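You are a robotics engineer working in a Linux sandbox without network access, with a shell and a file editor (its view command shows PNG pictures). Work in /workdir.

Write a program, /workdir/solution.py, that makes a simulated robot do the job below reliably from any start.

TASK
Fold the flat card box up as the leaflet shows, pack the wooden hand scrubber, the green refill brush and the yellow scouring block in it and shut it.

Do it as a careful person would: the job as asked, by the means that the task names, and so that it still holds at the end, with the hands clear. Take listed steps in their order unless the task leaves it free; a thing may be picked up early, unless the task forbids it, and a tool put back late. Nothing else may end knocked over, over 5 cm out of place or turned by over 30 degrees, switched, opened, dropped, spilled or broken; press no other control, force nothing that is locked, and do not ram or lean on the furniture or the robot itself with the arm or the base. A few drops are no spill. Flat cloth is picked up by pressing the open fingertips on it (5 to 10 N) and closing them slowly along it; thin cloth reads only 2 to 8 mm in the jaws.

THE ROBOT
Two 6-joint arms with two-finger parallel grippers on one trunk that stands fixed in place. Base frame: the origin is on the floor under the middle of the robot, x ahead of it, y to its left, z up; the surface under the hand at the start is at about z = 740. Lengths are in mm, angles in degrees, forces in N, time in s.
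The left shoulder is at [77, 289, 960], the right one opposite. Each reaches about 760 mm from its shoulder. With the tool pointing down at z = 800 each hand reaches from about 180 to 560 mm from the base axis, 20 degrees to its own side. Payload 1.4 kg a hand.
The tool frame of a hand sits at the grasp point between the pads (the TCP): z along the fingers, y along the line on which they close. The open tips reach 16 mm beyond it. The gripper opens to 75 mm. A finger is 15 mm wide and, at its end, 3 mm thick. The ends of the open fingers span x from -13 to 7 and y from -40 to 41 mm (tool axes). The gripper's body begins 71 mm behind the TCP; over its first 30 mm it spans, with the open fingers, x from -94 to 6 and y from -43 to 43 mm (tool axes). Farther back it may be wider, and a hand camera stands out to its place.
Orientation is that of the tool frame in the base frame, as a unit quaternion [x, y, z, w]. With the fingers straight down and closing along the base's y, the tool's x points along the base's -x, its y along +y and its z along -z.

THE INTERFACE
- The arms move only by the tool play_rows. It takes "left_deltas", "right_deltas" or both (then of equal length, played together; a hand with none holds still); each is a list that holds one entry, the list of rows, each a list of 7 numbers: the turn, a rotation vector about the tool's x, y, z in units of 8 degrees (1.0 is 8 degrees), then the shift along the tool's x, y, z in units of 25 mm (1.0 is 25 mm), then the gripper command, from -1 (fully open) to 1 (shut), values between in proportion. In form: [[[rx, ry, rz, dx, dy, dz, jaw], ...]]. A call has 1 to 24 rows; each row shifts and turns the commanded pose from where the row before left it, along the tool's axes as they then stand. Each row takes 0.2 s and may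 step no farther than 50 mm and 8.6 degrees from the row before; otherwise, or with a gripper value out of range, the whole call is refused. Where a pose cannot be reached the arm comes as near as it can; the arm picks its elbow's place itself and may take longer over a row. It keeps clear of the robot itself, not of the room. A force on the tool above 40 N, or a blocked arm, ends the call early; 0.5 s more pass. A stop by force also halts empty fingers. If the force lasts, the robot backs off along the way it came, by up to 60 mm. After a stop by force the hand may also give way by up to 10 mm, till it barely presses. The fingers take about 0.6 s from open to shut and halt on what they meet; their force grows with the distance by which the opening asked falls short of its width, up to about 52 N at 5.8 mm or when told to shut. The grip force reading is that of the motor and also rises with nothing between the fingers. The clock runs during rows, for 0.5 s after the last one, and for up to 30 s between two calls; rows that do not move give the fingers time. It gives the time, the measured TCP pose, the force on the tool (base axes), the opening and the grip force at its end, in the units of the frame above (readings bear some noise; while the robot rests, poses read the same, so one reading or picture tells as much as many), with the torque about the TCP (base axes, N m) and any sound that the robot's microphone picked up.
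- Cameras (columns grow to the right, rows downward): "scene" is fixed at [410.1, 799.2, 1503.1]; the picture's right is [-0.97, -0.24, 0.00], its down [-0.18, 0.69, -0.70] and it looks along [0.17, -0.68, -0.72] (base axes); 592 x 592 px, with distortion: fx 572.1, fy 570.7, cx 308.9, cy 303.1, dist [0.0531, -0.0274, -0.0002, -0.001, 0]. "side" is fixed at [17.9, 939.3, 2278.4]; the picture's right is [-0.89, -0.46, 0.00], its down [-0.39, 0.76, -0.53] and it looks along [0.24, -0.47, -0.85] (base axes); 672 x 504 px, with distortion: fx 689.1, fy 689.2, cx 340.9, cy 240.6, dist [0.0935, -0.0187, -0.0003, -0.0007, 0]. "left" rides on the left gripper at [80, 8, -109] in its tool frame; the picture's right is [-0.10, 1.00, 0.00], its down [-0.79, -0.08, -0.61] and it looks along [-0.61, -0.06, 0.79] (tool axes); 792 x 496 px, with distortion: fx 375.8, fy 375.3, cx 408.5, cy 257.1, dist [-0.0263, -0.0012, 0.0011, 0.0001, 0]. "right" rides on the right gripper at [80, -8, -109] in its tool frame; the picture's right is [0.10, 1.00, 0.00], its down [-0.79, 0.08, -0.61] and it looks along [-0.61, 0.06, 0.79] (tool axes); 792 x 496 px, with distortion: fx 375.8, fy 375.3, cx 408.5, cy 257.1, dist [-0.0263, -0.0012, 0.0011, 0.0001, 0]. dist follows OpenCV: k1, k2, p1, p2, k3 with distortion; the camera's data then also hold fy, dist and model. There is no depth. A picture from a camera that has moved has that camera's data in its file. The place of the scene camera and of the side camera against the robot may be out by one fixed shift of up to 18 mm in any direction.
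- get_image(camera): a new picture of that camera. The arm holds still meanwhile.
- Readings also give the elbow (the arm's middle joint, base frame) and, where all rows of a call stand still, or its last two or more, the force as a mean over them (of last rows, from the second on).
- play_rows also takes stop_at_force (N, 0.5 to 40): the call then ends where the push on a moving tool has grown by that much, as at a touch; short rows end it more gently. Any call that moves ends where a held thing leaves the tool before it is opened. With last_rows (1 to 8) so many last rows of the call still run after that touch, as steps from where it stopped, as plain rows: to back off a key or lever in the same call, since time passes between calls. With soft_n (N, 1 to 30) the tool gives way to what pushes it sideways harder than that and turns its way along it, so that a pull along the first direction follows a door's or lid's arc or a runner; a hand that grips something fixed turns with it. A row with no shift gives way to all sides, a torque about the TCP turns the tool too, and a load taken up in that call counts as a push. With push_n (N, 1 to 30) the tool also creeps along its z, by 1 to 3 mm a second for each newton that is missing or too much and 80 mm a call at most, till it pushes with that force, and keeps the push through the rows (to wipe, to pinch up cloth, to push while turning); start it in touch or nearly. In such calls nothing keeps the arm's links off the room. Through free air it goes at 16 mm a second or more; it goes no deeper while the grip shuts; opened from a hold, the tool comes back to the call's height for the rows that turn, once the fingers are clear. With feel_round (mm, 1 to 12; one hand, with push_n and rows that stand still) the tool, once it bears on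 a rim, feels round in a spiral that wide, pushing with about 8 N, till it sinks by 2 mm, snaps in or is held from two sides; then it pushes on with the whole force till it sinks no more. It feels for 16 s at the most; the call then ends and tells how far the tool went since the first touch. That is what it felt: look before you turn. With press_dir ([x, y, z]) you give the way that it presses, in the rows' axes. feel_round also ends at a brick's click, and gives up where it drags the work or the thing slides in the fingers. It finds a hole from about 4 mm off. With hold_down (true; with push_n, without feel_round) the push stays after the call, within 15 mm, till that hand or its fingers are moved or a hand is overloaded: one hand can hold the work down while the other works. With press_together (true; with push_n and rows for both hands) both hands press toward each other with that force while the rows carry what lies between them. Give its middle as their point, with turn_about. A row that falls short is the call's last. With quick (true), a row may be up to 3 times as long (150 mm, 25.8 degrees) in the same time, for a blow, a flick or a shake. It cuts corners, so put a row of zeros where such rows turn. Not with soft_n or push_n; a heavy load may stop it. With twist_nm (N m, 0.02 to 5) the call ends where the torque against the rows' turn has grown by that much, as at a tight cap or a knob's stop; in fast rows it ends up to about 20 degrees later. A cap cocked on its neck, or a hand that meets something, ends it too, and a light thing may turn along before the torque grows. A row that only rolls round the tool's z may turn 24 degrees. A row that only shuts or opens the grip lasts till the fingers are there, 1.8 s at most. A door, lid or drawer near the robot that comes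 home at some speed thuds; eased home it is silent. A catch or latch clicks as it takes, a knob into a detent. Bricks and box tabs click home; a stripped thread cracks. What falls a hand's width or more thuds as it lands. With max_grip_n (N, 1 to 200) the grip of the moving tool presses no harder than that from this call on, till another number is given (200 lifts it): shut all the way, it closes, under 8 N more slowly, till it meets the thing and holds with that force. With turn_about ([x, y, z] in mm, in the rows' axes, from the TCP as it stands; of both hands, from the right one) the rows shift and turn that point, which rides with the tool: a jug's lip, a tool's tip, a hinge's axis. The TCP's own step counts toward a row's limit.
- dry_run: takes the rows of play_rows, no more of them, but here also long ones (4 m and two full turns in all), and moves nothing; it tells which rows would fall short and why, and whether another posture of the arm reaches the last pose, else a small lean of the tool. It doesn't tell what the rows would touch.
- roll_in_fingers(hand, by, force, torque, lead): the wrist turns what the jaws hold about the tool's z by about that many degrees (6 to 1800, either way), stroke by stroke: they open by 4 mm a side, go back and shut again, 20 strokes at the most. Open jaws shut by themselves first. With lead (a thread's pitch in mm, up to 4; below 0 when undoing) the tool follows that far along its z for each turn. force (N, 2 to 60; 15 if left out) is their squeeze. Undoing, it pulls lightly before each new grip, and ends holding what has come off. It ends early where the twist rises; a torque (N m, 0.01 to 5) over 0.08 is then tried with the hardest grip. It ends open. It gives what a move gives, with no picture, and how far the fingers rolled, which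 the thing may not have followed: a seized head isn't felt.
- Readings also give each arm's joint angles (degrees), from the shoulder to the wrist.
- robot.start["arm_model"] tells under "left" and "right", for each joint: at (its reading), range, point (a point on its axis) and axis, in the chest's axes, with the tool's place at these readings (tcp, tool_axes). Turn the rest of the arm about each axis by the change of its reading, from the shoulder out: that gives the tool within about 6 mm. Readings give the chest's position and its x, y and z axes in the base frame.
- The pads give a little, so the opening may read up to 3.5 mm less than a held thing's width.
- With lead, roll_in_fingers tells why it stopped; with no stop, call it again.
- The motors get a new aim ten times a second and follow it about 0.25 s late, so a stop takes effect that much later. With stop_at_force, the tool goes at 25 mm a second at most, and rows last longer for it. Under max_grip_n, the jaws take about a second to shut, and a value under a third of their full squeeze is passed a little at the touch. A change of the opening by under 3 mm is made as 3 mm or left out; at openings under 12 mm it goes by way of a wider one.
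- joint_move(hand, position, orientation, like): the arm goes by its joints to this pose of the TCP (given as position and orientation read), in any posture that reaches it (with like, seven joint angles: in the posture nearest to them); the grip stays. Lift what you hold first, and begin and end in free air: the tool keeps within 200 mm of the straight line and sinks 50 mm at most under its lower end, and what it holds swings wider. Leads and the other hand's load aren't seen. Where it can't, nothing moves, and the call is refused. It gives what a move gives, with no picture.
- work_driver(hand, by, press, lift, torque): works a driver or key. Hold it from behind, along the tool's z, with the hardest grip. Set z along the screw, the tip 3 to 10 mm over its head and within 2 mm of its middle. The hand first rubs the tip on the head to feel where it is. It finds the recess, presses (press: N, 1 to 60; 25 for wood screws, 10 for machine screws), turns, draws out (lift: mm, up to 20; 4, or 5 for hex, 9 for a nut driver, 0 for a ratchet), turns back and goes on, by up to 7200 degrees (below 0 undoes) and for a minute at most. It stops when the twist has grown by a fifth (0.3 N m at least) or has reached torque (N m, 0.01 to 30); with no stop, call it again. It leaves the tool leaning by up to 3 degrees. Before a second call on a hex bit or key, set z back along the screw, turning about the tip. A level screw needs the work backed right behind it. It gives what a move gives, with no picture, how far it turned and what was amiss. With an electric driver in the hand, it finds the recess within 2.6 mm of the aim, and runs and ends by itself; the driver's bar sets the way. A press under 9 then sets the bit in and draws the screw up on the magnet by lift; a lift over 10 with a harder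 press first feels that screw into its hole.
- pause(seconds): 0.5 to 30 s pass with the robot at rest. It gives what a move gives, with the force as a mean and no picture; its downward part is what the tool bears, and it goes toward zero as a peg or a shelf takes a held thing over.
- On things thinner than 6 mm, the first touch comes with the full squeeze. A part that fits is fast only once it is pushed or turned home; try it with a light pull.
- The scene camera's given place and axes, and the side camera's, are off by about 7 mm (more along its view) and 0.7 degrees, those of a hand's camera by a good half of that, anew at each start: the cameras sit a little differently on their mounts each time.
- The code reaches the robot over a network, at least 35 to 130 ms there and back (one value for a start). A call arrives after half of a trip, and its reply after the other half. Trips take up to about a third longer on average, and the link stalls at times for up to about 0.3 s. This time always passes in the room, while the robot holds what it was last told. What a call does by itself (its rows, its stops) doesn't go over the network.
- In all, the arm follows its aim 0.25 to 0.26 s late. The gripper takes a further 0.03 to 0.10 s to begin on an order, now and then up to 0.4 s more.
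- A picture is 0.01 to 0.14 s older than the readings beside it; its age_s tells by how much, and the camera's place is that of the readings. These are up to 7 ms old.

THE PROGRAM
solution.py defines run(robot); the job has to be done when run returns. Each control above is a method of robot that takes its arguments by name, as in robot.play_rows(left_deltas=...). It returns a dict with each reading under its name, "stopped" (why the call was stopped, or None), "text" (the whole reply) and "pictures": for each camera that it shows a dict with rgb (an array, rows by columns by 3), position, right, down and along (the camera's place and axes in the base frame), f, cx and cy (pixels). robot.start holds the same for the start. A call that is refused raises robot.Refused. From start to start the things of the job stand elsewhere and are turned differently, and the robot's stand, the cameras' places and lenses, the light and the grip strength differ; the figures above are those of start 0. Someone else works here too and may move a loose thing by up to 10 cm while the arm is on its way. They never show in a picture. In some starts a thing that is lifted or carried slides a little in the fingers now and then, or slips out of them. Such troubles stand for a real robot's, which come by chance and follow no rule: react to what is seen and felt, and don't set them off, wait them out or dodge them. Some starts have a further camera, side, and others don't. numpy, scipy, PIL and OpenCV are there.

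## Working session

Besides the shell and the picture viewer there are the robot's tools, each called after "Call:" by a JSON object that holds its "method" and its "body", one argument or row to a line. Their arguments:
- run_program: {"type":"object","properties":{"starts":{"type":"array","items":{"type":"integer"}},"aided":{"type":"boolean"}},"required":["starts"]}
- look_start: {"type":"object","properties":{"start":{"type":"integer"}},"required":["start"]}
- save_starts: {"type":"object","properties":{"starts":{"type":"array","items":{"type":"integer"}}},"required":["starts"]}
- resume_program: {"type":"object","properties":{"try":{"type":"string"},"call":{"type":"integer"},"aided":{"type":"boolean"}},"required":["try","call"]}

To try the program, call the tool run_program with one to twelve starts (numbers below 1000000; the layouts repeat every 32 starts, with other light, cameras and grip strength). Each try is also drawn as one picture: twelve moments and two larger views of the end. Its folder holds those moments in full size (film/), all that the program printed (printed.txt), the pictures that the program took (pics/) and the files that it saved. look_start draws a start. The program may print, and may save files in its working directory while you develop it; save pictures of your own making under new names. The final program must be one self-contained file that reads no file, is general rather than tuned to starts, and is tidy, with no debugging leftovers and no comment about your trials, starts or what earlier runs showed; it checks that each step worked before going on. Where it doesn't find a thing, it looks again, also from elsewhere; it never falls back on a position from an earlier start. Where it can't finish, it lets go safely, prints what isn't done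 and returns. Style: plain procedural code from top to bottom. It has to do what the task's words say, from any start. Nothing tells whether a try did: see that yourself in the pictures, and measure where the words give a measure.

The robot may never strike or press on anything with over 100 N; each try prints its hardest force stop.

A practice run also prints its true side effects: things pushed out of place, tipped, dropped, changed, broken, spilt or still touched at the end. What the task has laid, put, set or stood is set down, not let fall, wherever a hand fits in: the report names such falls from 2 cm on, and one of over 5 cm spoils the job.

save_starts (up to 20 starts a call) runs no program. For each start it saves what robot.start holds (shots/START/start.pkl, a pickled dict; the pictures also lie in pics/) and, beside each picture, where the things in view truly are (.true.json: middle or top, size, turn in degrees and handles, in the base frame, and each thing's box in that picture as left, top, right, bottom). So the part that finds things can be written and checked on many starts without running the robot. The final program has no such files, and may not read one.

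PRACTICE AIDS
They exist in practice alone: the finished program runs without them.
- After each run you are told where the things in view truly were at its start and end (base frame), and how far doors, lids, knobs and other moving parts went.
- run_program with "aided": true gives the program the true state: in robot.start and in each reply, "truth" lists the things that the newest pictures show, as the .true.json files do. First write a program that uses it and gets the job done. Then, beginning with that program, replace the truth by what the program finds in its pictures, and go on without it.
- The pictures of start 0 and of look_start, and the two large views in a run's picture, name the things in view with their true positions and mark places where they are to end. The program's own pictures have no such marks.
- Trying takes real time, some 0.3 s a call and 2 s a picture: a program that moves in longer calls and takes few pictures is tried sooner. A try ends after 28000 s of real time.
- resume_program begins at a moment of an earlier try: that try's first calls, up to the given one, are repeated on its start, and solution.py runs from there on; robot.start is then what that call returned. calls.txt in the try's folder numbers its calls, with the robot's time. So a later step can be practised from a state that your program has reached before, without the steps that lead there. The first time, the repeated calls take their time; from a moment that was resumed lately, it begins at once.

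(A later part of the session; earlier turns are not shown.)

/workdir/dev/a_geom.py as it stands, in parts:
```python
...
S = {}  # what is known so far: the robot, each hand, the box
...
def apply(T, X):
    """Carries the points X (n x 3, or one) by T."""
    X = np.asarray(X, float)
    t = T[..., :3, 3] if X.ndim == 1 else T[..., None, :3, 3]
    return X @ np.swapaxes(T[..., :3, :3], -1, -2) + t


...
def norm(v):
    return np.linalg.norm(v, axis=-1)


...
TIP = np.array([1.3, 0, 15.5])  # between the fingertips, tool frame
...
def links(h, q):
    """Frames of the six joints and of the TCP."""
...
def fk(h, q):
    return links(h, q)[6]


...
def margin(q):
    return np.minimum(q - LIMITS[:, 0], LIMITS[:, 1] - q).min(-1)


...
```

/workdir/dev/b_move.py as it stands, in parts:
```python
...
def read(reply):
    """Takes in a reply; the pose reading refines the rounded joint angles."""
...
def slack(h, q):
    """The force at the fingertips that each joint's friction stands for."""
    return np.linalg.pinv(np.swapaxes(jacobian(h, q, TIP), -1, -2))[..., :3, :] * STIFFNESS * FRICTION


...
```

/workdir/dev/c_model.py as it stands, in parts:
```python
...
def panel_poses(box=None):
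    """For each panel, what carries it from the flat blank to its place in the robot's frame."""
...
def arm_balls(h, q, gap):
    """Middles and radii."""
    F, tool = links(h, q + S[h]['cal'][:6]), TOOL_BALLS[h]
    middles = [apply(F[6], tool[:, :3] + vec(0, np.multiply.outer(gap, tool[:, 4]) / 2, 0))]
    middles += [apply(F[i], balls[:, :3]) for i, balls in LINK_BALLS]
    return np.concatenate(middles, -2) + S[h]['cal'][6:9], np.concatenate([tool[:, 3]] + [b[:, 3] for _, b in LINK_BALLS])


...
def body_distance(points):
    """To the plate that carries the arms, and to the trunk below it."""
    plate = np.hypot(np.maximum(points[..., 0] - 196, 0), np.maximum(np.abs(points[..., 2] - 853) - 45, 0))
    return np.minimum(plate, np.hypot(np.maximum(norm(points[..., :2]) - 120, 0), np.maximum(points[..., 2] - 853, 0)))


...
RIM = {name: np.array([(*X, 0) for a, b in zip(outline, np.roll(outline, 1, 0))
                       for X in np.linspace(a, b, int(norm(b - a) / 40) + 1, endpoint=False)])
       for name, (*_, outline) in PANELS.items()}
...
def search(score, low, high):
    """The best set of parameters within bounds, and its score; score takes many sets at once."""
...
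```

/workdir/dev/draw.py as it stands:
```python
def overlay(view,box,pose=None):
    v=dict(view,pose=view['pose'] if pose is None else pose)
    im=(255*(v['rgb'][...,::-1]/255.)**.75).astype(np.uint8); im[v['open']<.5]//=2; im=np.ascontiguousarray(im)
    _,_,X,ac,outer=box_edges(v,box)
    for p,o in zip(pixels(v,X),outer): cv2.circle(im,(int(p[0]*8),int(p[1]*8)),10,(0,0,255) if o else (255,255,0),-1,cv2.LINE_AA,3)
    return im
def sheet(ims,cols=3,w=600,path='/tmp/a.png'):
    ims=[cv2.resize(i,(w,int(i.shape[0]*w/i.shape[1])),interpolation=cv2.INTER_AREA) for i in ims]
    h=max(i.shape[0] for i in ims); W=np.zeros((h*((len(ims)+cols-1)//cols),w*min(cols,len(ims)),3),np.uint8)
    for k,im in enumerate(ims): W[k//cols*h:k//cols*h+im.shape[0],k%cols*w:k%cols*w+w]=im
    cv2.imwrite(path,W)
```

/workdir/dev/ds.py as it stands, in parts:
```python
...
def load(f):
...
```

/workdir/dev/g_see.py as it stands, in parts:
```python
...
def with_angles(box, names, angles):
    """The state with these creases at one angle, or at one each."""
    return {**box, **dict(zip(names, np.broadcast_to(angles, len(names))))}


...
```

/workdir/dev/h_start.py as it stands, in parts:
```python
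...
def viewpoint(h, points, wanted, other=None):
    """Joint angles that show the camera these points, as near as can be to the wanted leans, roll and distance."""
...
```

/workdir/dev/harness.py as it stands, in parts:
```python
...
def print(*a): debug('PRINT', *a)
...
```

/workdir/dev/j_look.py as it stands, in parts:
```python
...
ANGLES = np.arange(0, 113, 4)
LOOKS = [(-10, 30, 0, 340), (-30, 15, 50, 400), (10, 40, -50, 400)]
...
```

```bash
cd /workdir/dev; cat off.py; cat > /tmp/s.py <<'E'
import sys; sys.path.insert(0,'/workdir/dev')
from off import *
import re,glob
for f in sorted(glob.glob('/workdir/runs/06[134]_*/log.txt')):
    L=open(f).read().split('\n')
    for i,l in enumerate(L):
        m=re.search(r'\((\w+) hand\): the force on the tool passed its limit at (\d+)',l)
        if m and 'array' in L[i+1]:
            qs=re.findall(r'array\(\[([^]]*)\]',L[i+1]); h=m[1]
            q=np.array([float(v) for v in qs[h=='right'].split(',')])
            sl=slack(h,q)
            print(f[14:-8],h,m[2],re.findall(r"'(\w+)'",L[i+1])[-4:],q,'slack %.0f'%norm(norm(sl)),norm(sl.T).round(0),'tip',apply(fk(h,q),TIP).round())
E
python3 /tmp/s.py
```

```text
import pickle,sys,time,builtins
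debug=lambda *a,**k:builtins.print(*a,**k)
show=debug_reply=debug_views=debug_box=checkpoint=lambda *a,**k:None
exec(''.join(open('/workdir/dev/'+f).read() for f in open('/workdir/dev/parts.txt').read().split()+['draw.py']))
np.set_printoptions(suppress=True,precision=1,linewidth=200)
for h in HANDS: S[h]=dict(cal=np.zeros(12),q=np.array([-30,0,95,70,90,0.]),gap=0,load=np.zeros(6))
S.update(attempt=0,clutter=[],edge=0,clicks=0,loose=set(),unsure=[],reply={h+'_finger_gap':0 for h in HANDS})
FLAT={n:0. for n in PANELS if n!='base'}
S['box']=dict(x=400.,y=105.,yaw=-95.,tip=0.,**FLAT)
TRAY={**{n:90. for n in PANELS if 'side' in n or 'ear' in n},'front wall':90,'wall top':85,'inner wall':94}
061_start10 left 40 ['work', 'fold_side', 'pry', 'follow'] [ 29.8  28.2 135.7  -7.9  91.9 -66. ] slack 10 [2. 8. 6. 1. 0. 0.] tip [393. 164. 734.]
061_start16 left 40 ['work', 'fold_side', 'bear', 'follow'] [-15.5  21.3 160.7 -33.   65.6  54.4] slack 14 [ 3. 13.  5.  1.  0.  1.] tip [340. 265. 753.]
061_start37 left 40 ['work', 'fold_front', 'seat_tabs', 'set_gap'] [ 10.   33.2 122.4  18.4  70.1  57.5] slack 10 [2. 7. 6. 1. 0. 0.] tip [359. 148. 749.]
061_start37 left 40 ['pack_next', 'pack', 'go', 'follow'] [27.6 46.1 86.6 44.7 88.2 -6.3] slack 11 [1. 7. 8. 1. 0. 0.] tip [412. 115. 763.]
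061_start37 left 40 ['pack_next', 'pack', 'go', 'follow'] [26.8 46.7 85.4 45.3 88.5 -8.8] slack 11 [1. 7. 8. 1. 0. 0.] tip [419. 121. 764.]
063_start29 left 42 ['work', 'fold_side', 'bear', 'follow'] [ -5.9  12.6 166.9 -25.2  76.2  71.4] slack 16 [ 3. 15.  5.  1.  0.  1.] tip [298. 239. 750.]
063_start29 left 55 ['work', 'fold_side', 'bear', 'follow'] [ -4.1  12.2 166.8 -25.   78.   72.9] slack 16 [ 3. 15.  5.  1.  0.  1.] tip [300. 237. 750.]
064_start19 left 40 ['work', 'fold_side', 'bear', 'follow'] [-21.7  22.6 158.1 -29.4  60.7  54.8] slack 13 [ 3. 12.  5.  1.  0.  1.] tip [345. 283. 757.]
064_start19 left 40 ['work', 'fold_front', 'seat_tabs', 'set_gap'] [-11.1  36.  121.8  30.9  64.2  33.8] slack 10 [2. 7. 6. 1. 0. 0.] tip [327. 249. 751.]
064_start22 left 44 ['fold_side', 'bear', 'go', 'settle'] [ 23.3  20.5 166.1 -38.3  93.3 100. ] slack 16 [ 3. 15.  5.  1.  0.  1.] tip [309. 156. 742.]
064_start22 left 43 ['fold_side', 'bear', 'go', 'settle'] [ 23.5  20.6 166.3 -38.9  93.6 100.2] slack 16 [ 3. 15.  5.  1.  0.  1.] tip [310. 155. 742.]
064_start22 left 40 ['fold_side', 'bear', 'go', 'follow'] [ 24.4  19.5 165.5 -35.8  94.4 101. ] slack 16 [ 3. 15.  5.  1.  0.  1.] tip [308. 154. 742.]
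064_start22 left 53 ['fold_side', 'bear', 'go', 'follow'] [ 22.5  18.1 168.1 -36.3  92.3  99.2] slack 17 [ 3. 16.  5.  1.  0.  1.] tip [296. 162. 742.]
064_start22 left 50 ['fold_side', 'bear', 'go', 'settle'] [ 23.4  19.8 166.3 -37.4  93.6 100.3] slack 16 [ 3. 15.  5.  1.  0.  1.] tip [308. 157. 742.]
064_start22 left 45 ['fold_side', 'bear', 'go', 'settle'] [ 22.3  20.1 166.3 -38.   92.6  99.3] slack 16 [ 3. 15.  5.  1.  0.  1.] tip [309. 158. 742.]
064_start22 left 40 ['fold_side', 'bear', 'go', 'follow'] [ 23.3  18.9 165.9 -35.3  93.6 100.1] slack 16 [ 3. 15.  5.  1.  0.  1.] tip [307. 158. 742.]
064_start22 left 46 ['fold_side', 'bear', 'go', 'settle'] [ 22.3  19.9 166.8 -38.2  92.4  99.1] slack 16 [ 3. 15.  5.  1.  0.  1.] tip [306. 159. 742.]
064_start22 left 46 ['fold_side', 'bear', 'go', 'settle'] [ 21.9  20.2 167.1 -39.   92.   99.1] slack 17 [ 3. 15.  5.  1.  0.  1.] tip [306. 160. 742.]
064_start22 left 46 ['fold_side', 'bear', 'go', 'settle'] [ 21.6  19.8 166.7 -37.8  92.   98.4] slack 16 [ 3. 15.  5.  1.  0.  1.] tip [307. 161. 742.]
064_start22 left 44 ['fold_side', 'bear', 'go', 'settle'] [ 20.6  19.7 167.2 -38.3  91.4  97.7] slack 17 [ 3. 15.  5.  1.  0.  1.] tip [306. 164. 742.]
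064_start22 left 46 ['fold_side', 'bear', 'go', 'settle'] [ 21.   19.6 166.8 -37.8  91.8  98.1] slack 16 [ 3. 15.  5.  1.  0.  1.] tip [308. 163. 742.]
064_start24 left 47 ['fold_side', 'bear', 'go', 'settle'] [ -4.5  85.4  20.1  82.9  53.1 -12.5] slack 109 [ 1. 63. 89.  5.  0.  0.] tip [525. 235. 757.]
064_start24 left 56 ['fold_side', 'bear', 'go', 'settle'] [ -3.9  91.4  10.6  85.7  53.4 -10.7] slack 218 [  1. 125. 178.  11.   0.   0.] tip [528. 230. 744.]
064_start24 left 60 ['fold_side', 'bear', 'go', 'settle'] [ -4.   90.9  11.8  85.6  53.  -12.4] slack 351 [  1. 202. 286.  17.   0.   0.] tip [526. 231. 744.]
064_start24 left 40 ['work', 'fold_side', 'bear', 'follow'] [ -1.9  90.3  13.1  85.2  51.7 -12.9] slack 1041 [  1. 600. 850.  51.   0.   0.] tip [522. 211. 746.]
064_start24 left 40 ['work', 'fold_side', 'bear', 'follow'] [ -2.5  84.8  22.3  82.8  51.2 -13.4] slack 81 [ 1. 47. 66.  4.  0.  0.] tip [517. 214. 758.]
064_start24 left 51 ['fold_side', 'bear', 'go', 'settle'] [ -4.1  86.4  17.5  82.9  53.  -13.5] slack 184 [  1. 106. 150.   9.   0.   0.] tip [531. 233. 757.]
064_start24 left 48 ['fold_side', 'bear', 'go', 'settle'] [ -3.9  86.6  17.6  83.   52.8 -12.4] slack 179 [  1. 103. 146.   9.   0.   0.] tip [530. 230. 756.]
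064_start24 left 50 ['fold_side', 'bear', 'go', 'settle'] [ -3.8  86.4  17.7  82.9  53.4 -11. ] slack 175 [  1. 101. 142.   9.   0.   0.] tip [530. 230. 757.]
064_start27 left 47 ['work', 'fold_side', 'bear', 'follow'] [ -3.2  87.4  18.3  84.3  51.9 -13.2] slack 152 [  1.  87. 124.   8.   0.   0.] tip [519. 221. 751.]
064_start49 right 53 ['fold_flap', 'lead', 'servo', 'follow'] [ 43.1  55.4  76.4  15.8  68.8 -12.1] slack 12 [1. 8. 9. 1. 0. 0.] tip [426. 121. 759.]
064_start63 left 58 ['fold_side', 'bear', 'go', 'settle'] [-5.3 90.2 14.3 86.7 52.  -8.5] slack 1276 [   1.  735. 1041.   63.    0.    0.] tip [517. 235. 747.]
```

```bash
cd /workdir; cut -c1-250 runs/064_start22/log.txt | sed -n '/CHECKPOINT 0/,$p' | head -60
```

```text
CHECKPOINT 0 121.2 real 158 cpu 20 ['249276', '222960']
  in place left side -4.35
  place [470.  130.  -14.8] -0.6
  drag left [77.2  8.3 -0. ] [ -0.1  40.2 -96.1] -0.0
  #1 glance left 57/75 at 394 121 -15 err [10.3  3.9  0.2]
  #2 look 0.80 at 460 122 -13 err [8.8 3.8 0.2] 
== left side 151 left [ 8.3  0.6  0.3 -0.9 36.3] -0.63
  #3 glance right 121/133 at 459 120 -13 err [ 7.8  2.7 -0. ]
    holds tip [-22.5 -40.3   3.5] F [ 5. -3. 26.]
  #4 glance left 90/96 at 461 123 -13 err [9.6 4.7 0.1]
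    table tip [-155.4    2.1    1.6] F [-2.  0. 13.]
    bears tip [-155.5    0.6    0.4] F [-16.   0.   4.]
    pried err [9.3 4.7 0.2] LS=26 tip [-167.3   -0.3   39.2] F [ 4.  1. -1.]
  ODD None stopped in row 2 (left hand): the force on the tool passed its limit at 44 N (the readings are from after the stop); the commanded pose is now the measured one []
      ['work', 'fold_side', 'bear', 'go', 'settle'] (array([ 23.3,  20.5, 166.1, -38.3,  93.3, 100. ]), [-5.2, 2.4, 7.8]) (array([36.9, 55.3, 83. , 15. , 70. , 34.5]), [2.2, -0.5, 4.5])
PRINT the left arm was held up
  #6 look 0.89 at 461 124 -13 err [9.1 5.7 0.5] LS=25 LF=1 LB=2
== left side 151 left [ 7.5  0.6  0.9 -0.4 36.5] -0.64
  #7 glance right 93/110 at 458 122 -13 err [ 7.2  3.6 -0. ]
    holds tip [-20.1 -38.2   4.7] F [ 7. -3. 25.]
  #8 glance left 82/91 at 461 123 -13 err [9.4 4.8 0.5]
  ODD None stopped in row 2 (left hand): the force on the tool passed its limit at 43 N (the readings are from after the stop); the commanded pose is now the measured one []
      ['work', 'fold_side', 'bear', 'go', 'settle'] (array([ 23.5,  20.6, 166.3, -38.9,  93.6, 100.2]), [-4.7, 2.9, 7.3]) (array([36.6, 57.8, 77.7, 20.7, 69.1, 39. ]), [2.4, -1.0, 5.3])
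PRINT the left arm was held up
  #9 look 0.86 at 461 124 -13 err [9.9 5.5 0.4] LS=23 LB=1
== left side 151 left [ 8.1  0.4  0.9  0.1 36.6] -0.64
  #10 glance right 108/124 at 458 123 -13 err [7.1 3.7 0.1]
    holds tip [ -6.3 -51.3   3.3] F [ 8. -3. 26.]
  #11 glance left 87/94 at 461 123 -13 err [10.6  3.9  0.6]
  ODD None stopped in row 6 (left hand): the force on the tool passed its limit at 40 N (the readings are from after the stop); the commanded pose is now the measured one []
      ['work', 'fold_side', 'bear', 'go', 'follow'] (array([ 24.4,  19.5, 165.5, -35.8,  94.4, 101. ]), [-2.7, 2.6, 6.0]) (array([35.1, 57.1, 78.3, 21.3, 70.2, 36.3]), [3.1, -0.6, 6.1])
PRINT the left arm was held up
  #12 look 0.88 at 460 125 -13 err [9.6 5.6 0.5] LS=23 LF=-1 LB=1
== left side 151 left [ 8.1  0.7  0.1 -0.1 36.5] -0.58
  #13 glance right 91/102 at 459 124 -14 err [ 8.2  4.3 -0.3]
    holds tip [ 10.3 -33.1   4.2] F [ 5. -2. 26.]
  #14 glance left 83/92 at 461 125 -13 err [9.8 4.9 0.3]
  ODD None stopped in row 6 (left hand): the force on the tool passed its limit at 53 N (the readings are from after the stop); the commanded pose is now the measured one []
      ['work', 'fold_side', 'bear', 'go', 'follow'] (array([ 22.5,  18.1, 168.1, -36.3,  92.3,  99.2]), [-3.3, 1.9, 3.3]) (array([35.8, 57.8, 77.9, 14.9, 73.1, 37.8]), [1.3, -0.1, 5.0])
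PRINT the left arm was held up
  #15 look 0.89 at 460 126 -13 err [9.3 5.7 0.5] LS=18
== left side 151 left [ 8.3  0.1  0.6 -0.1 36.2] -0.64
  #16 glance right 120/135 at 460 123 -13 err [ 9.3  3.1 -0.1]
    holds tip [-21.6 -38.8   4.9] F [ 6. -2. 26.]
  #17 glance left 85/91 at 461 125 -13 err [10.1  4.3  0.4]
  ODD None stopped in row 2 (left hand): the force on the tool passed its limit at 50 N (the readings are from after the stop); the commanded pose is now the measured one []
      ['work', 'fold_side', 'bear', 'go', 'settle'] (array([ 23.4,  19.8, 166.3, -37.4,  93.6, 100.3]), [-2.9, 2.3, 7.6]) (array([37.4, 55.6, 82.3, 15. , 70.4, 34.7]), [1.7, -1.0, 5.2])
PRINT the left arm was held up
  #18 look 0.89 at 460 127 -13 err [9.1 5.7 0.5] LS=17 LF=-2 LB=-1
== left side 151 left [ 7.9  0.6  0.1 -0.8 36.3] -0.62
  #19 glance right 114/126 at 458 124 -14 err [ 7.7  3.5 -0.2]
    holds tip [ -1.9 -46.2   4.9] F [ 8. -2. 25.]
  #20 glance left 82/94 at 461 126 -13 err [10.4  4.4  0.4]
  ODD None stopped in row 2 (left hand): the force on the tool passed its limit at 45 N (the readings are from after the stop); the commanded pose is now the measured one []
      ['work', 'fold_side', 'bear', 'go', 'settle'] (array([ 22.3,  20.1, 166.3, -38. ,  92.6,  99.3]), [-3.5, 3.5, 7.2]) (array([36.5, 53.6, 86.5,  9.7, 74.3, 37.9]), [0.6, -1.0, 4.2])
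PRINT the left arm was held up
  #21 look 0.90 at 460 127 -13 err [9.7 5.8 0.5] LS=18 LF=-2 LB=1
== left side 151 left [ 7.9  0.5  0.6  0.8 36.3] -0.59
  #22 glance right 95/108 at 458 126 -14 err [ 8.2  4.2 -0.4]
    holds tip [ -4.4 -31.2   5.1] F [ 4. -2. 25.]
```

```bash
cd /workdir/dev; cat h_start.py; cat ds.py
```

```text
# ---------------------------------------------------------------- learning the hands' errors and the room

FINGER_OUTLINE = np.array([(10.43, 65.19, -67.67), (8.59, 44.35, -12.76), (8.06, 39.81, 15.39), (6.82, 37.48, 15.48),
                           (-4.24, 37.41, 15.2), (-38.49, 37.6, -28.85)])  # open jaws, tool frame
FINGER_SPANS = [(.35, .9, 8), (.1, .92, 8), (.35, .65, 2), (.2, .8, 4), (.05, .6, 8)]
CAL_SPREAD = np.array([.6, .6, .6, 3, 2, 3, 12, 12, 8, 1.5, 1.5, 1.5])
CAL_VIEWS = [  # point of the blank; the camera's lean ahead, lean to its own side, roll and distance
    ((0, 60), (-10, 30, 0, 330)), ((-40, -40), (10, 5, -60, 220)), ((40, 120), (-35, 15, 50, 220)),
    ((0, 60), (0, 55, 40, 380)), ((0, 140), (20, 35, -20, 230)), ((40, -30), (-25, -15, 10, 220)),
    ((0, 40), (-35, 40, -50, 270))]


def fit_mount(view, mount):
    """The camera's pose in the tool frame, from the open fingers' outline, and the share of that which was found."""
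    ways = np.repeat(np.diff(FINGER_OUTLINE, axis=0), [n for *_, n in FINGER_SPANS], 0)
    X = np.vstack([np.linspace(a + (b - a) * t0, a + (b - a) * t1, n)
                   for a, b, (t0, t1, n) in zip(FINGER_OUTLINE, FINGER_OUTLINE[1:], FINGER_SPANS)])
    sign = np.repeat([1, -1], len(X))
    X, ways = np.vstack([X, X * [1, -1, 1]]), np.vstack([ways, ways * [1, -1, 1]])
    grey, x = cv2.GaussianBlur(view['rgb'].mean(2), (0, 0), .7), np.zeros(6)
    for reach in (30, 15, 8, 5, 3, 3):
        poses = np.array([nudge(x + step, mount[:3, 3]) @ mount for step in np.eye(7, 6, -1) * .1])
        at, *moved = pixels(view, X, poses)
        normal = (pixels(view, X + ways / 100, poses[0]) - at)[:, ::-1] * [-1, 1]
        normal *= (sign / norm(normal))[:, None]
        offsets = np.arange(-reach - 1.5, reach + 1.6, .25)
        level = sample(grey, at[:, None] + offsets[:, None] * normal[:, None])
        inside, outside = level[:, :-12], level[:, 12:]
        miss, top = peak((outside - inside) * (inside < np.maximum(60, .6 * outside)), offsets[6:-6])
        J = ((np.array(moved) - at) * normal).sum(-1).T * 10
        x += robust_step(J[top > 18], miss[top > 18], max(reach / 3, 1), .5, -x, np.repeat([10, .5], 3))[0]
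    return np.mean((top > 18) & (np.abs(miss) < .7)), nudge(x, mount[:3, 3]) @ mount


def find_blank(views):
    """The flat blank's state, wherever it lies, and the number of its outline's points that were found."""
    def found(box):
        return sum(fit_box([view], locate_box([view], box, 50, 10), {}, (15, 3), WIDE)[3][0].sum() for view in views)

    flat = dict.fromkeys(['tip', *list(PANELS)[1:]], 0.)
    boxes = [locate_box(views, dict(flat, x=430, y=100, yaw=yaw), 275, 40) for yaw in (0, 90, 180, -90)]
    return max(((box, found(box)) for box in boxes), key=second)


def viewpoint(h, points, wanted, other=None):
    """Joint angles that show the camera these points, as near as can be to the wanted leans, roll and distance."""
    points = np.reshape(points, (-1, 3))
    wanted = np.r_[np.multiply(wanted, [1, SIDE[h], SIDE[h], 1]), 20]

    def poses(P):
        return shift(points.mean(0)) @ leaning(P) @ shift(vec(0, 0, -P[..., 3])) @ ry(P[..., 4]) @ shift(-S[h]['mount'][:3, 3])

    def score(P):
        q, X = joints(h, poses(P)), apply(inv(poses(P) @ S[h]['mount']), points)
        across, down = np.abs(X[..., 0] / X[..., 2]), X[..., 1] / X[..., 2]
        beside_fingers = across - .1 - .7 * down
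        shown = np.clip(np.min([.98 - across, down + .64, .28 - down, beside_fingers], 0) / .05, -1, 1).mean(1)
        return (3 * merit(q, clearance(h, q, 75, other=other), 50) + 10 * shown
                - (((P - wanted) / (30, 30, 60, 80, 10))**2).sum(1))

    return joints(h, poses(search(score, wanted - [45, 45, 130, 20, 12], wanted + [45, 45, 130, 150, 12])[0]))


def fit_arms(sightings):
    """Fits both arms' errors and the blank's place to sightings of hand, joints, camera pose over the blank and its
    covariance. Gives the sightings' misses in standard deviations."""
    noise, about = np.diag(np.repeat([1.2, .35], 3)**2), shift([0, 0, 150])

    def misses(x):
        B, cal, rows = blank_pose(dict(zip(PLACE, x[24:]))), dict(left=x[:12], right=x[12:24]), []
        for h, q, camera, covariance in sightings:
            D = inv(B @ camera @ about) @ true_pose(h, q, cal[h]) @ S[h]['mount'] @ about
            rows.append(np.linalg.solve(np.linalg.cholesky(covariance + noise), np.r_[D[:3, 3], turn_of(D)]))
        return np.array(rows)

    x = np.r_[S['left']['cal'], S['right']['cal'], [S['box'][key] for key in PLACE]]
    x = least_squares(lambda x: np.r_[misses(x).ravel(), x[:24] / np.tile(CAL_SPREAD, 2)], x, loss='soft_l1').x
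    S['left']['cal'], S['right']['cal'] = x[:12], x[12:24]
    S['box'].update(zip(PLACE, x[24:]))
    return np.abs(misses(x)).max(1)


def calibrate():
    """Looks at the flat blank from many postures. Gives the views, or None if they disagree."""
    sightings, views, best = [], [], {h: 0 for h in HANDS}
    for h, series in (('left', CAL_VIEWS[:3]), ('right', CAL_VIEWS), ('left', CAL_VIEWS[3:])):
        park(OTHER[h])
        for point, wanted in series:
            travel(h, viewpoint(h, apply(blank_pose(), [*point, 0]), wanted), 75)
            view = take_view(h)
            share, mount = fit_mount(view, inv(read_pose(h)) @ camera_pose(view))
            if share > best[h]:
                best[h], S[h]['mount'] = share, mount
            fits = [fit_box([view], box, {}, (15, 3), WIDE) for box in (S['box'], locate_box([view], S['box'], 100, 30))]
            box, (camera,), covariance, (found,) = max(fits, key=lambda fit: fit[3][0].sum())
            debug('  cal view', h, found.sum(), len(found), np.sqrt(np.diag(covariance)), 'mount', round(share, 2))
            if found.sum() > max(40, .6 * len(found)):
                sightings.append((h, view['q'], inv(blank_pose(box)) @ camera, covariance))
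                views.append(dict(view, rgb=None, tone=None))
                misses = fit_arms(sightings)
    enough = all(sum(view['hand'] == h for view in views) >= 4 for h in HANDS)
    debug('cal', S['left']['cal'], S['right']['cal'], len(views), misses)
    if enough and (misses > 4).sum() < 3:
        return [dict(view, pose=blank_pose() @ camera) for view, (_, _, camera, _), miss in zip(views, sightings, misses) if miss < 4]


def footprint(box, names=PANELS):
    """The cells of the grid over which these panels are."""
    cells = np.zeros(GRID.shape[:2], np.uint8)
    for name, T in panel_poses(box).items():
        if name in names:
            corners = apply(T, [(*corner, 0) for corner in PANELS[name][3]])
            cv2.fillConvexPoly(cells, cell_of(corners)[:, ::-1].round().astype(np.int32), 1)
    return cells > 0


def survey(views):
    """Maps the table's near edge and how far each place is from anything but bare table."""
    blank = footprint(S['box'])
    near = distance_transform_edt(~blank) * 5
    tints = []
    for view in views:
        at, eye = pixels(view, GRID), view['pose'][:3, 3]
        warm = sample(view['warm'], at)
        shown = (sample(view['open'], at) > .99) & (sample(view['light'], at) > 3.5) & (norm(GRID - eye) < 2.7 * (eye[2] - TABLE))
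        ring = shown & (near > 15) & (near < 90) & (GRID[..., 0] > 330)
        if ring.sum() > 100:
            tints.append(np.ma.array(warm - np.percentile(warm[ring], 70), mask=~shown))
    tint = np.ma.median(np.ma.array(tints), 0)
    wood = np.ma.masked_where((near < 15) | (np.abs(GRID[..., 1] - 75) > 400), tint > -.07)
    rows = binary_opening(wood.filled(False).sum(1) > np.maximum(.4 * wood.count(1), 15), iterations=2)
    S['edge'] = GRID[rows.argmax(), 0, 0]
    free = (near < 6) | (GRID[..., 0] < S['edge'] + 15)
    bare = binary_opening(binary_closing((np.abs(tint + .02) < .1).filled(False) | free), iterations=6) | free
    low = np.min([norm(GRID - S[name][:3, 3]) for name in ITEMS], 0) < 140
    S['clutter'] = [(height, np.maximum(distance_transform_edt(free) * 5 - 5, 0)) for height, free in ((26, bare), (60, bare | low))]
    debug('edge', S['edge'])


def start_up(robot):
    S.update(robot=robot, attempt=0, clicks=0, clutter=[], edge=0, loose=set(), unsure=[], seated=False, vacant=[], fallen={})
    for h in HANDS:
        S[h] = dict(cal=np.zeros(12), load=np.zeros(6), gap=75)
    read(robot.start)
    pictures = robot.start['pictures']
    for h in HANDS:
        S[h].update(command=S[h]['q'], mount=inv(read_pose(h)) @ camera_pose(pictures[h]))
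    views = [make_view(pictures[camera], camera_pose(pictures[camera])) for camera in ('scene', 'left')]
    for _ in range(3):
        S['box'], found = find_blank(views)
        debug('blank', found, [round(S['box'][key]) for key in PLACE])
        views = found > 120 and calibrate()
        if views:
            break
        for h in HANDS:
            travel(h, viewpoint(h, (430, 100 * SIDE[h], TABLE), (-10, 25, 0, 380), other_arm(h)))
        scene = take_picture('scene')
        views = [make_view(scene, camera_pose(scene)), take_view('left'), take_view('right')]
    else:
        raise Setback('the flat box was not found')
    new = []
    for name in ITEMS:
        new += find_item(name, new)
    for h, y in (('right', -120), ('left', 250)):
        park(OTHER[h])
        travel(h, viewpoint(h, vec([200, 200, 400, 400], y + np.array([-130, 130, -130, 130]), TABLE), (0, 10, 0, 380)), 0)
        new.append(take_view(h))
    scene = take_picture('scene')
    survey(views + new + [make_view(scene, camera_pose(scene))])
exec(open('/workdir/dev/off.py').read())
import glob
SHORT = {'left side':'LS','right side':'RS','left front ear':'LF','right front ear':'RF','left back ear':'LB','right back ear':'RB','front wall':'FW','wall top':'WT','inner wall':'IW','back wall':'BW','lid':'LID','lid flap':'FL','left lid wing':'LW','right lid wing':'RW'}
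def load(f):
    d=pickle.load(open(f,'rb')); S.update(d['S']); S['clutter']=[]
    S['reply']={h+'_finger_gap':S[h]['gap'] for h in HANDS}
    V=[]
    for v in d['views']:
        v=dict(v,rgb=cv2.imdecode(v['png'],1)); V.append(make_view(v,v['pose']))
    now={n:d['truth']['flat card box '+n]['now'] for n in SHORT if 'flat card box '+n in d['truth']}
    return V,now,d
```

```bash
cd /workdir/dev; cat > /tmp/s.py <<'E'
exec(open('/workdir/dev/ds.py').read())
debug_tight=lambda *a:None
V,now,d=load('/workdir/runs/064_start4/v071.pkl')
S['clutter']=pickle.load(open('/workdir/runs/064_start4/ck_5.pkl','rb'))['clutter']
print(S['left']['q'],S['left']['cal'],S['right']['q'], S['edge'])
S['left'].pop('holds',None)
S['unsure']=[(['right lid wing'],ANGLES)]
S['loose'].update(['right lid wing'])
shown = [(S['box'], S['loose'] | {'base'})]
shown += [(with_angles(S['box'], names, angle), names) for names, angles in S['unsure'] for angle in angles[[0, -1]]]
points = np.vstack([apply(T, RIM[name]) for box, names in shown for name, T in panel_poses(box).items() if name in names])
for wanted in LOOKS:
  left = viewpoint('left', points, wanted)
  right = viewpoint('right', points, wanted, arm_balls('left', left, 75))
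  m,r=arm_balls('left',left,0)
  print(left,right,margin(left),(body_distance(m)-r).min(), fk('left',left)[:3,3], [f[:3,3].round() for f in links('left',left)])
  print('cam',(fk('left',left)@S['left']['mount'])[:3,3])
E
python3 /tmp/s.py; grep -h "robot's body" /workdir/runs/0[56]*/log.txt | cut -c1-200 | head -20
```

```text
[  8.5  34.7 126.4  -7.2  81.9  57.6] [-0.2 -0.1  0.1 -2.7 -0.1 -1.4 -6.9 -0.8  2.1 -0.8  0.9  0.7] [ 30.9  33.6 115.4  -6.3  75.8  56.1] 175.0
[ -0.6 -29.2 137.9  51.7  66.3  -1. ] [ 38.9   6.6 114.3  24.9  71.2   4.1] 36.34013390042528 54.322565291117044 [237.9 235.6 940.7] [array([ 60., 300., 960.]), array([ 80., 300., 960.]), array([ -49.,  299., 1190.]), array([ 202.,  301., 1169.]), array([ 227.,  302., 1099.]), array([ 227.,  302., 1099.]), array([238., 236., 941.])]
cam [ 130.8  285.7 1002.3]
[ 46.6 -27.7 125.8  61.  103.9  62.2] [ 60.1 -20.1 127.8  32.1  93.5  61.8] 26.9847260591094 76.30300223132937 [210.2 144.2 982.8] [array([ 60., 300., 960.]), array([ 74., 285., 960.]), array([ -11.,  375., 1194.]), array([ 162.,  192., 1219.]), array([ 180.,  173., 1150.]), array([ 180.,  173., 1150.]), array([210., 144., 983.])]
cam [  94.8  134.4 1048.7]
[ -26.5   19.9  101.5   75.8   50.8 -103.5] [ 21.6  37.6  61.6  75.1  52.3 -41.9] 12.213988281506161 87.94173970880502 [353.3 366.  909. ] [array([ 60., 300., 960.]), array([ 78., 309., 960.]), array([ 158.,  349., 1208.]), array([ 373.,  456., 1132.]), array([ 354.,  447., 1061.]), array([ 354.,  447., 1061.]), array([353., 366., 909.])]
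cam [328.4 494.4 934.3]
  ODD None None ["left hand out of reach, approached as far as the arm can: row 15 (row 15: the arm would meet the robot's body; short by 4.0 mm and 2.0 degrees)"]
  ODD None None ["right hand out of reach, approached as far as the arm can: row 1 (row 1: the arm would meet the robot's body; short by 5.0 mm and 0.0 degrees)"]
  ODD None None ["right hand out of reach, approached as far as the arm can: row 21 (row 21: the arm would meet the robot's body; short by 5.0 mm and 2.0 degrees)"]
  ODD None None ["right hand out of reach, approached as far as the arm can: row 18 (row 18: the arm would meet the robot's body; short by 9.0 mm and 3.0 degrees)"]
  ODD None None ["right hand out of reach, approached as far as the arm can: row 21 (row 21: the arm would meet the robot's body; short by 5.0 mm and 2.0 degrees)"]
  ODD None None ["right hand out of reach, approached as far as the arm can: row 21 (row 21: the arm would meet the robot's body; short by 7.0 mm and 2.0 degrees)"]
  ODD None None ["left hand out of reach, approached as far as the arm can: row 17 (row 17: the arm would meet the robot's body; short by 3.0 mm and 2.0 degrees)"]
  ODD None None ["left hand out of reach, approached as far as the arm can: row 14 (row 14: the arm would meet the robot's body; short by 3.0 mm and 2.0 degrees)"]
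  ODD None None ["left hand out of reach, approached as far as the arm can: row 1 (row 1: the arm would meet the robot's body; short by 3.0 mm and 1.0 degrees)"]
  ODD None None ["left hand out of reach, approached as far as the arm can: row 12 (row 12: the arm would meet the robot's body; short by 6.0 mm and 2.0 degrees)"]
  ODD None None ["left hand out of reach, approached as far as the arm can: row 2 (row 2: the arm would meet the robot's body; short by 9.0 mm and 3.0 degrees)"]
  ODD None None ["left hand out of reach, approached as far as the arm can: row 1 (row 1: the arm would meet the robot's body; short by 8.0 mm and 2.0 degrees)"]
```

```bash
cd /workdir; cut -c1-260 runs/064_start20/log.txt | sed -n '/CHECKPOINT 0/,$p' | head -60; grep -h "  carry " runs/06[134]_*/log.txt | awk '{print $2,$3,$4,$5,$6,$7,$8,$9}' | tr -d '[]' | awk '{l=$6; if (l<0) l=-l; if (l>30) print}' | head -40
```

```text
CHECKPOINT 0 114.7 real 155 cpu 20 ['234336', '227676']
== left side 151 right [ 8.7 -9.1 -0.6 23.4 25. ] -0.56
  #1 glance left 56/61 at 415 73 25 err [-8.8 -6.2 -0.3]
    holds tip [12.8  8.3  2.8] F [ 4.  4. 26.]
  #2 glance right 63/64 at 418 78 25 err [-6.  -1.1 -0.2]
    table tip [-155.2  -25.6    0.5] F [-0.  0.  9.]
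    bears tip [-153.4  -27.7   -0.5] F [-16.  -2.   4.]
    pried err [-5.9 -1.  -0.3] LS=16 tip [-165.8  -24.8   37.7] F [ 5.  1. -1.]
    table tip [-157.4  -23.     1.5] F [-4. -3. 16.]
    bears tip [-140.3  -27.3    2.8] F [-6.  0.  1.]
 [5 3.0N r44] [28 2.6N r42] [41 3.1N r42] [54 3.5N r41] [66 3.9N r40] [84 4.0N r41] [103 3.9N r41] [123 3.8N r41] [140 4.4N r42] [146 6.6N r42] [148 8.2N r42] [149 9.1N r42] [149 10.0N r42]    over err [-5.9 -0.3 -0.6] LS=148 LF=-31 LB=-30 tip [-61.5 -23.1  25
  #5 look 0.85 at 418 74 26 err [-6.8 -3.6 -0.1] LS=85 LF=-13 LB=-13
  in place right side -3.35
  place [385  80 -95] -0.53
  route [418.   73.9  25.8] [385  80 -95] [-28.3  -0.7   1.6] [41. 40. 45. 47. 35. 27. 24. 25. 25. 20. 20. 15.]
  carry right left side [ 30.  -16.1  51.9   0.6] 4 -0.2
  #6 glance right 73/80 at 419 76 26 err [-6.2 -1.6  0.2]
 [0N 2.0] [1N 2.0] [1N 2.0] [1N 2.0] [1N 2.0] [1N 2.0] [1N 2.0] [1N 2.0]    led tip [-101.2   16.8   34.8] F [-4.  0.  4.]
  #7 look 0.09 at 406 13 -64 err [14.6 15.4  5.5] LS=80(130) LF=-13 LB=-11(-29) BW=0(30) LID=0(13)
  #8 look 0.05 at 365 90 -98 err [140.4  88.8 -12.8] LS=93(106) LF=-13 LB=-10(-15) BW=0(20) LID=0(4)
  #9 look 0.13 at 341 -63 -58 err [-146.9   22.3  -56.3] LS=54(83) LF=44(-14) LB=90(-14) BW=0(14)
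PRINT the box is not to be seen as it should be
  #10 look 0.14 at 541 67 -114 err [  63.5  166.9 -473. ] LS=93(84) LF=19(-14) LB=0(-13) RB=0(5) BW=0(9)
  #11 look 0.24 at 532 107 -92 err [ 54.  206.9 -90.2] LS=102(84) LF=-2(-14) LB=8(-13) BW=0(9)
  #12 look 0.16 at 320 -26 -57 err [-157.9   74.4  -55. ] LS=37(84) LF=8(-14) LB=63(-13) BW=0(9)
PRINT the box is not to be seen as it should be
  #13 look 0.15 at 541 67 -114 err [  63.1  166.7 -472.9] LS=93(84) LF=19(-14) LB=0(-13) RB=0(5) BW=0(9)
  #14 look 0.25 at 532 109 -92 err [ 54.1 208.6 -90.8] LS=107(84) LF=-1(-14) LB=8(-13) BW=0(9)
  #15 look 0.13 at 334 -28 -53 err [-143.7   72.3  -51.9] LS=35(84) LF=0(-14) LB=65(-13) BW=0(9)
PRINT the box is not to be seen as it should be
  #16 look 0.15 at 542 66 -114 err [  64.6  165.8 -472.3] LS=92(84) LF=17(-14) LB=0(-13) RB=0(5) BW=0(9)
  #17 look 0.27 at 532 110 -92 err [ 53.8 209.9 -91.1] LS=110(84) LF=0(-14) LB=12(-13) BW=0(9)
  #18 look 0.14 at 322 -24 -57 err [-155.9   76.2  -55. ] LS=36(84) LF=4(-14) LB=64(-13) BW=0(9)
PRINT the box is not to be seen as it should be. Not done: folding the sides up, folding the ears in, setting the sides upright, rolling the front wall, folding the back wall, folding the wings in, laying the tray down, folding the flap in, packing, shutting t
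right right side  30. -9.8 -34.4 -0.7
right right side  30. -11.2 -30.1 -0.1
right right side  30. -10.9 -33.2 -0.1
right right side  30. -6.7 -30.9 -0.5
right left side 30. 12.2 35.2 0.4 3
right left side 30. 11.8 30.1 0.9 3
right left side  30. -16.1 51.9 0.6
```

View /workdir/runs/064_start20/film.png

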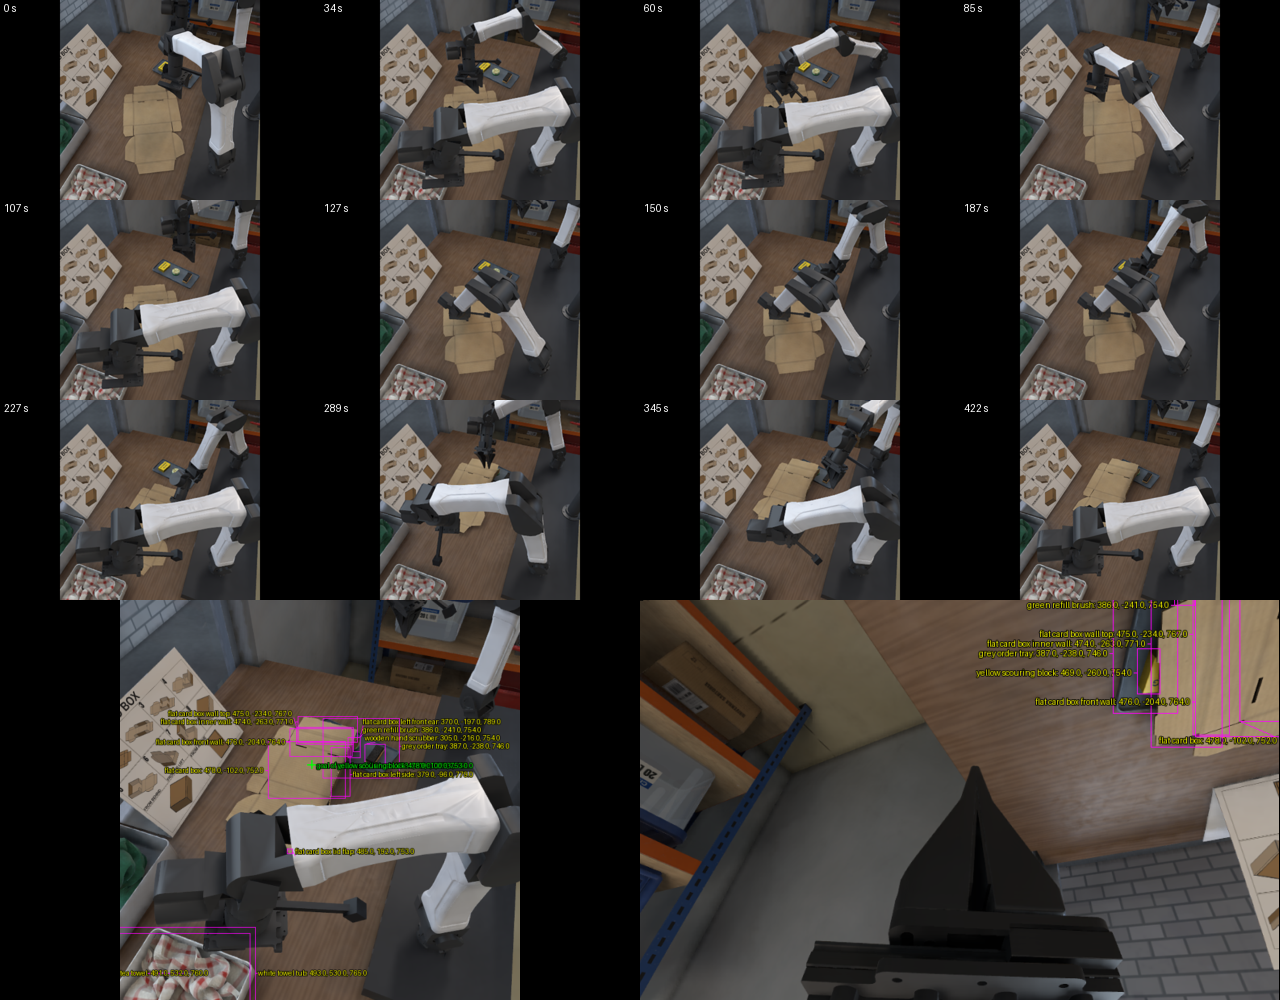

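```bash
cd /workdir; cat > dev/att.py <<'E'
import re,glob,sys,collections
SH={'left side':'LS','right side':'RS','left front ear':'LF','right front ear':'RF','left back ear':'LB','right back ear':'RB','front wall':'FW','back wall':'BW','lid':'LID','lid flap':'FL','left lid wing':'LW','right lid wing':'RW','base':'low'}
for pat in sys.argv[1:]:
  for f in sorted(glob.glob(f'/workdir/runs/{pat}_*/log.txt')):
    T=open(f).read(); c=collections.Counter()
    for m in re.finditer(r'^== ([a-z ]+?) (\d+) ',T,re.M):
        if m[2]!='93': c[SH.get(m[1],m[1])]+=1
    ck=re.findall(r'CHECKPOINT (\d+) (\S+)',T)
    pr=collections.Counter(x[:44] for x in re.findall(r'PRINT (.*)',T))
    print(f[14:-8],'ck',*ck[-1],{k:v for k,v in c.items() if v>1},'packs',T.count('== pack'),'carries',T.count('  carry '),'stops',T.count('passed its limit'),'thud',T.count('ODD thud'),dict(pr))
E
python3 dev/att.py 061 063 064
```

```text
061_start10 ck 10 1855.5 {'RS': 2, 'RW': 2} packs 4 carries 6 stops 1 thud 0 {}
061_start16 ck 8 1491.0 {'LS': 2, 'LID': 13} packs 4 carries 7 stops 1 thud 0 {'the left arm was held up': 1, 'the yellow scouring block has slipped from t': 1, 'the green refill brush is not between the fi': 1, 'the wooden hand scrubber has slipped from th': 1, 'the wooden hand scrubber was not found': 10, 'the yellow scouring block and the wooden han': 1}
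061_start18 ck 5 1384.8 {'RF': 3, 'FW': 2, 'BW': 3} packs 0 carries 6 stops 0 thud 1 {'the right hand is far off its path': 2, 'the inner wall is not between the fingers': 1, 'the box is not to be seen as it should be': 1, 'the box is not to be seen as it should be. N': 1}
061_start23 ck 5 891.0 {} packs 0 carries 3 stops 0 thud 1 {'the box is not to be seen as it should be': 1, 'the box is not to be seen as it should be. N': 1}
061_start25 ck 5 1095.6 {'LS': 2} packs 0 carries 5 stops 0 thud 1 {'the right hand is far off its path': 1, 'the box is not to be seen as it should be': 1, 'the box is not to be seen as it should be. N': 1}
061_start28 ck 10 1693.8 {} packs 3 carries 6 stops 0 thud 0 {}
061_start32 ck 10 1820.2 {'LS': 3, 'FW': 2} packs 3 carries 5 stops 0 thud 0 {'the right hand is far off its path': 1, 'the inner wall is not between the fingers': 1}
061_start35 ck 3 706.9 {} packs 0 carries 5 stops 0 thud 0 {'the front wall is out of reach': 10, 'the front wall could not be folded. Not done': 1}
061_start37 ck 8 1489.8 {'FW': 2, 'LID': 12} packs 13 carries 7 stops 3 thud 0 {'the inner wall is not between the fingers': 1, 'the left arm was held up': 3, 'the wooden hand scrubber has slipped from th': 4, 'the wooden hand scrubber is not between the ': 5, 'the wooden hand scrubber was not found': 1, 'the wooden hand scrubber could not be packed': 1}
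061_start40 ck 10 1902.8 {'RS': 2, 'LW': 2, 'RW': 2} packs 3 carries 8 stops 0 thud 0 {'the right hand is far off its path': 1, 'the box has moved': 2, 'the right arm was held up': 1}
061_start41 ck 10 1895.0 {'RW': 2, 'LID': 2} packs 4 carries 7 stops 0 thud 0 {'the wooden hand scrubber has slipped from th': 1}
061_start6 ck 10 1774.7 {'BW': 2} packs 3 carries 6 stops 0 thud 0 {}
063_start13 ck 10 1633.2 {} packs 3 carries 4 stops 0 thud 0 {}
063_start17 ck 3 777.9 {'FW': 3} packs 0 carries 4 stops 0 thud 0 {'the right arm was held up': 1, 'the inner wall is not between the fingers': 1, 'the box is not to be seen as it should be': 1, 'the box is not to be seen as it should be. N': 1}
063_start18 ck 10 1875.8 {} packs 9 carries 6 stops 0 thud 0 {'the right arm was held up': 5}
063_start21 ck 10 1876.5 {'FW': 2} packs 4 carries 7 stops 0 thud 0 {'the inner wall is not between the fingers': 1, 'the left arm was held up': 1}
063_start23 ck 9 1499.4 {} packs 3 carries 5 stops 0 thud 0 {'the lid is out of reach': 10, 'the lid could not be folded. Not done: shutt': 1}
063_start25 ck 10 1908.6 {'LS': 2, 'LW': 2} packs 4 carries 6 stops 0 thud 0 {'the right hand is far off its path': 1}
063_start29 ck 10 1931.6 {'LS': 3, 'RW': 2} packs 3 carries 7 stops 2 thud 0 {'the left arm was held up': 2, 'the right hand is far off its path': 1}
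063_start3 ck 3 692.8 {'FW': 2} packs 0 carries 4 stops 0 thud 1 {'the inner wall is not between the fingers': 1, 'the left arm was held up': 1, 'the left arm was held up. Not done: rolling ': 1}
063_start30 ck 10 1843.7 {'LS': 2, 'LW': 2} packs 4 carries 7 stops 0 thud 0 {'the right hand is far off its path': 1}
063_start31 ck 8 1450.1 {'LW': 2} packs 3 carries 6 stops 0 thud 0 {'the wooden hand scrubber is not between the ': 1, 'the right arm was held up. Not done: packing': 1}
063_start35 ck 3 694.5 {'FW': 3} packs 0 carries 4 stops 0 thud 0 {'the inner wall is not between the fingers': 1, 'the box is not to be seen as it should be': 1, 'the box is not to be seen as it should be. N': 1}
063_start37 ck 10 1835.3 {'FW': 2, 'RW': 2} packs 3 carries 7 stops 0 thud 0 {'the inner wall is not between the fingers': 1}
064_start11 ck 10 1737.5 {} packs 3 carries 7 stops 0 thud 0 {}
064_start15 ck 10 1716.0 {'LW': 2} packs 3 carries 5 stops 0 thud 0 {}
064_start19 ck 10 2121.3 {'LS': 3} packs 5 carries 6 stops 2 thud 0 {'the left arm was held up': 1, 'the yellow scouring block has slipped from t': 1, 'the green refill brush was not found': 1, 'the yellow scouring block is not between the': 1}
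064_start20 ck 0 114.7 {} packs 0 carries 1 stops 0 thud 0 {'the box is not to be seen as it should be': 3, 'the box is not to be seen as it should be. N': 1}
064_start22 ck 0 121.2 {'LS': 12} packs 0 carries 0 stops 12 thud 0 {'the left arm was held up': 12, 'the right side and the left side could not b': 1}
064_start24 ck 5 904.3 {'LW': 11} packs 0 carries 3 stops 8 thud 0 {'the left arm was held up': 8, 'the left hand is far off its path': 3, 'the left lid wing could not be folded. Not d': 1}
064_start26 ck 10 1906.2 {'RF': 2, 'LW': 2} packs 4 carries 8 stops 0 thud 0 {'the right hand is far off its path': 1, 'the left hand is far off its path': 1, 'the left arm was held up': 1}
064_start27 ck 10 1878.8 {'LS': 2, 'LW': 2} packs 3 carries 6 stops 1 thud 0 {'the right arm was held up': 1, 'the left arm was held up': 1}
064_start4 ck 5 1068.9 {'RF': 2, 'BW': 2, 'LW': 2} packs 0 carries 6 stops 0 thud 0 {'the right hand is far off its path': 2, 'the left arm was held up': 2, 'the left arm was held up. Not done: folding ': 1}
064_start49 ck 10 2251.2 {'FW': 2, 'LID': 2} packs 5 carries 9 stops 1 thud 0 {'the right back ear is out of reach': 1, 'the right hand is far off its path': 1, 'the wooden hand scrubber is not to be seen a': 1}
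064_start63 ck 10 1782.0 {'LW': 2, 'RW': 2} packs 4 carries 6 stops 1 thud 0 {'the left arm was held up': 1}
064_start67 ck 10 1722.0 {'FW': 2} packs 3 carries 7 stops 0 thud 0 {}
```

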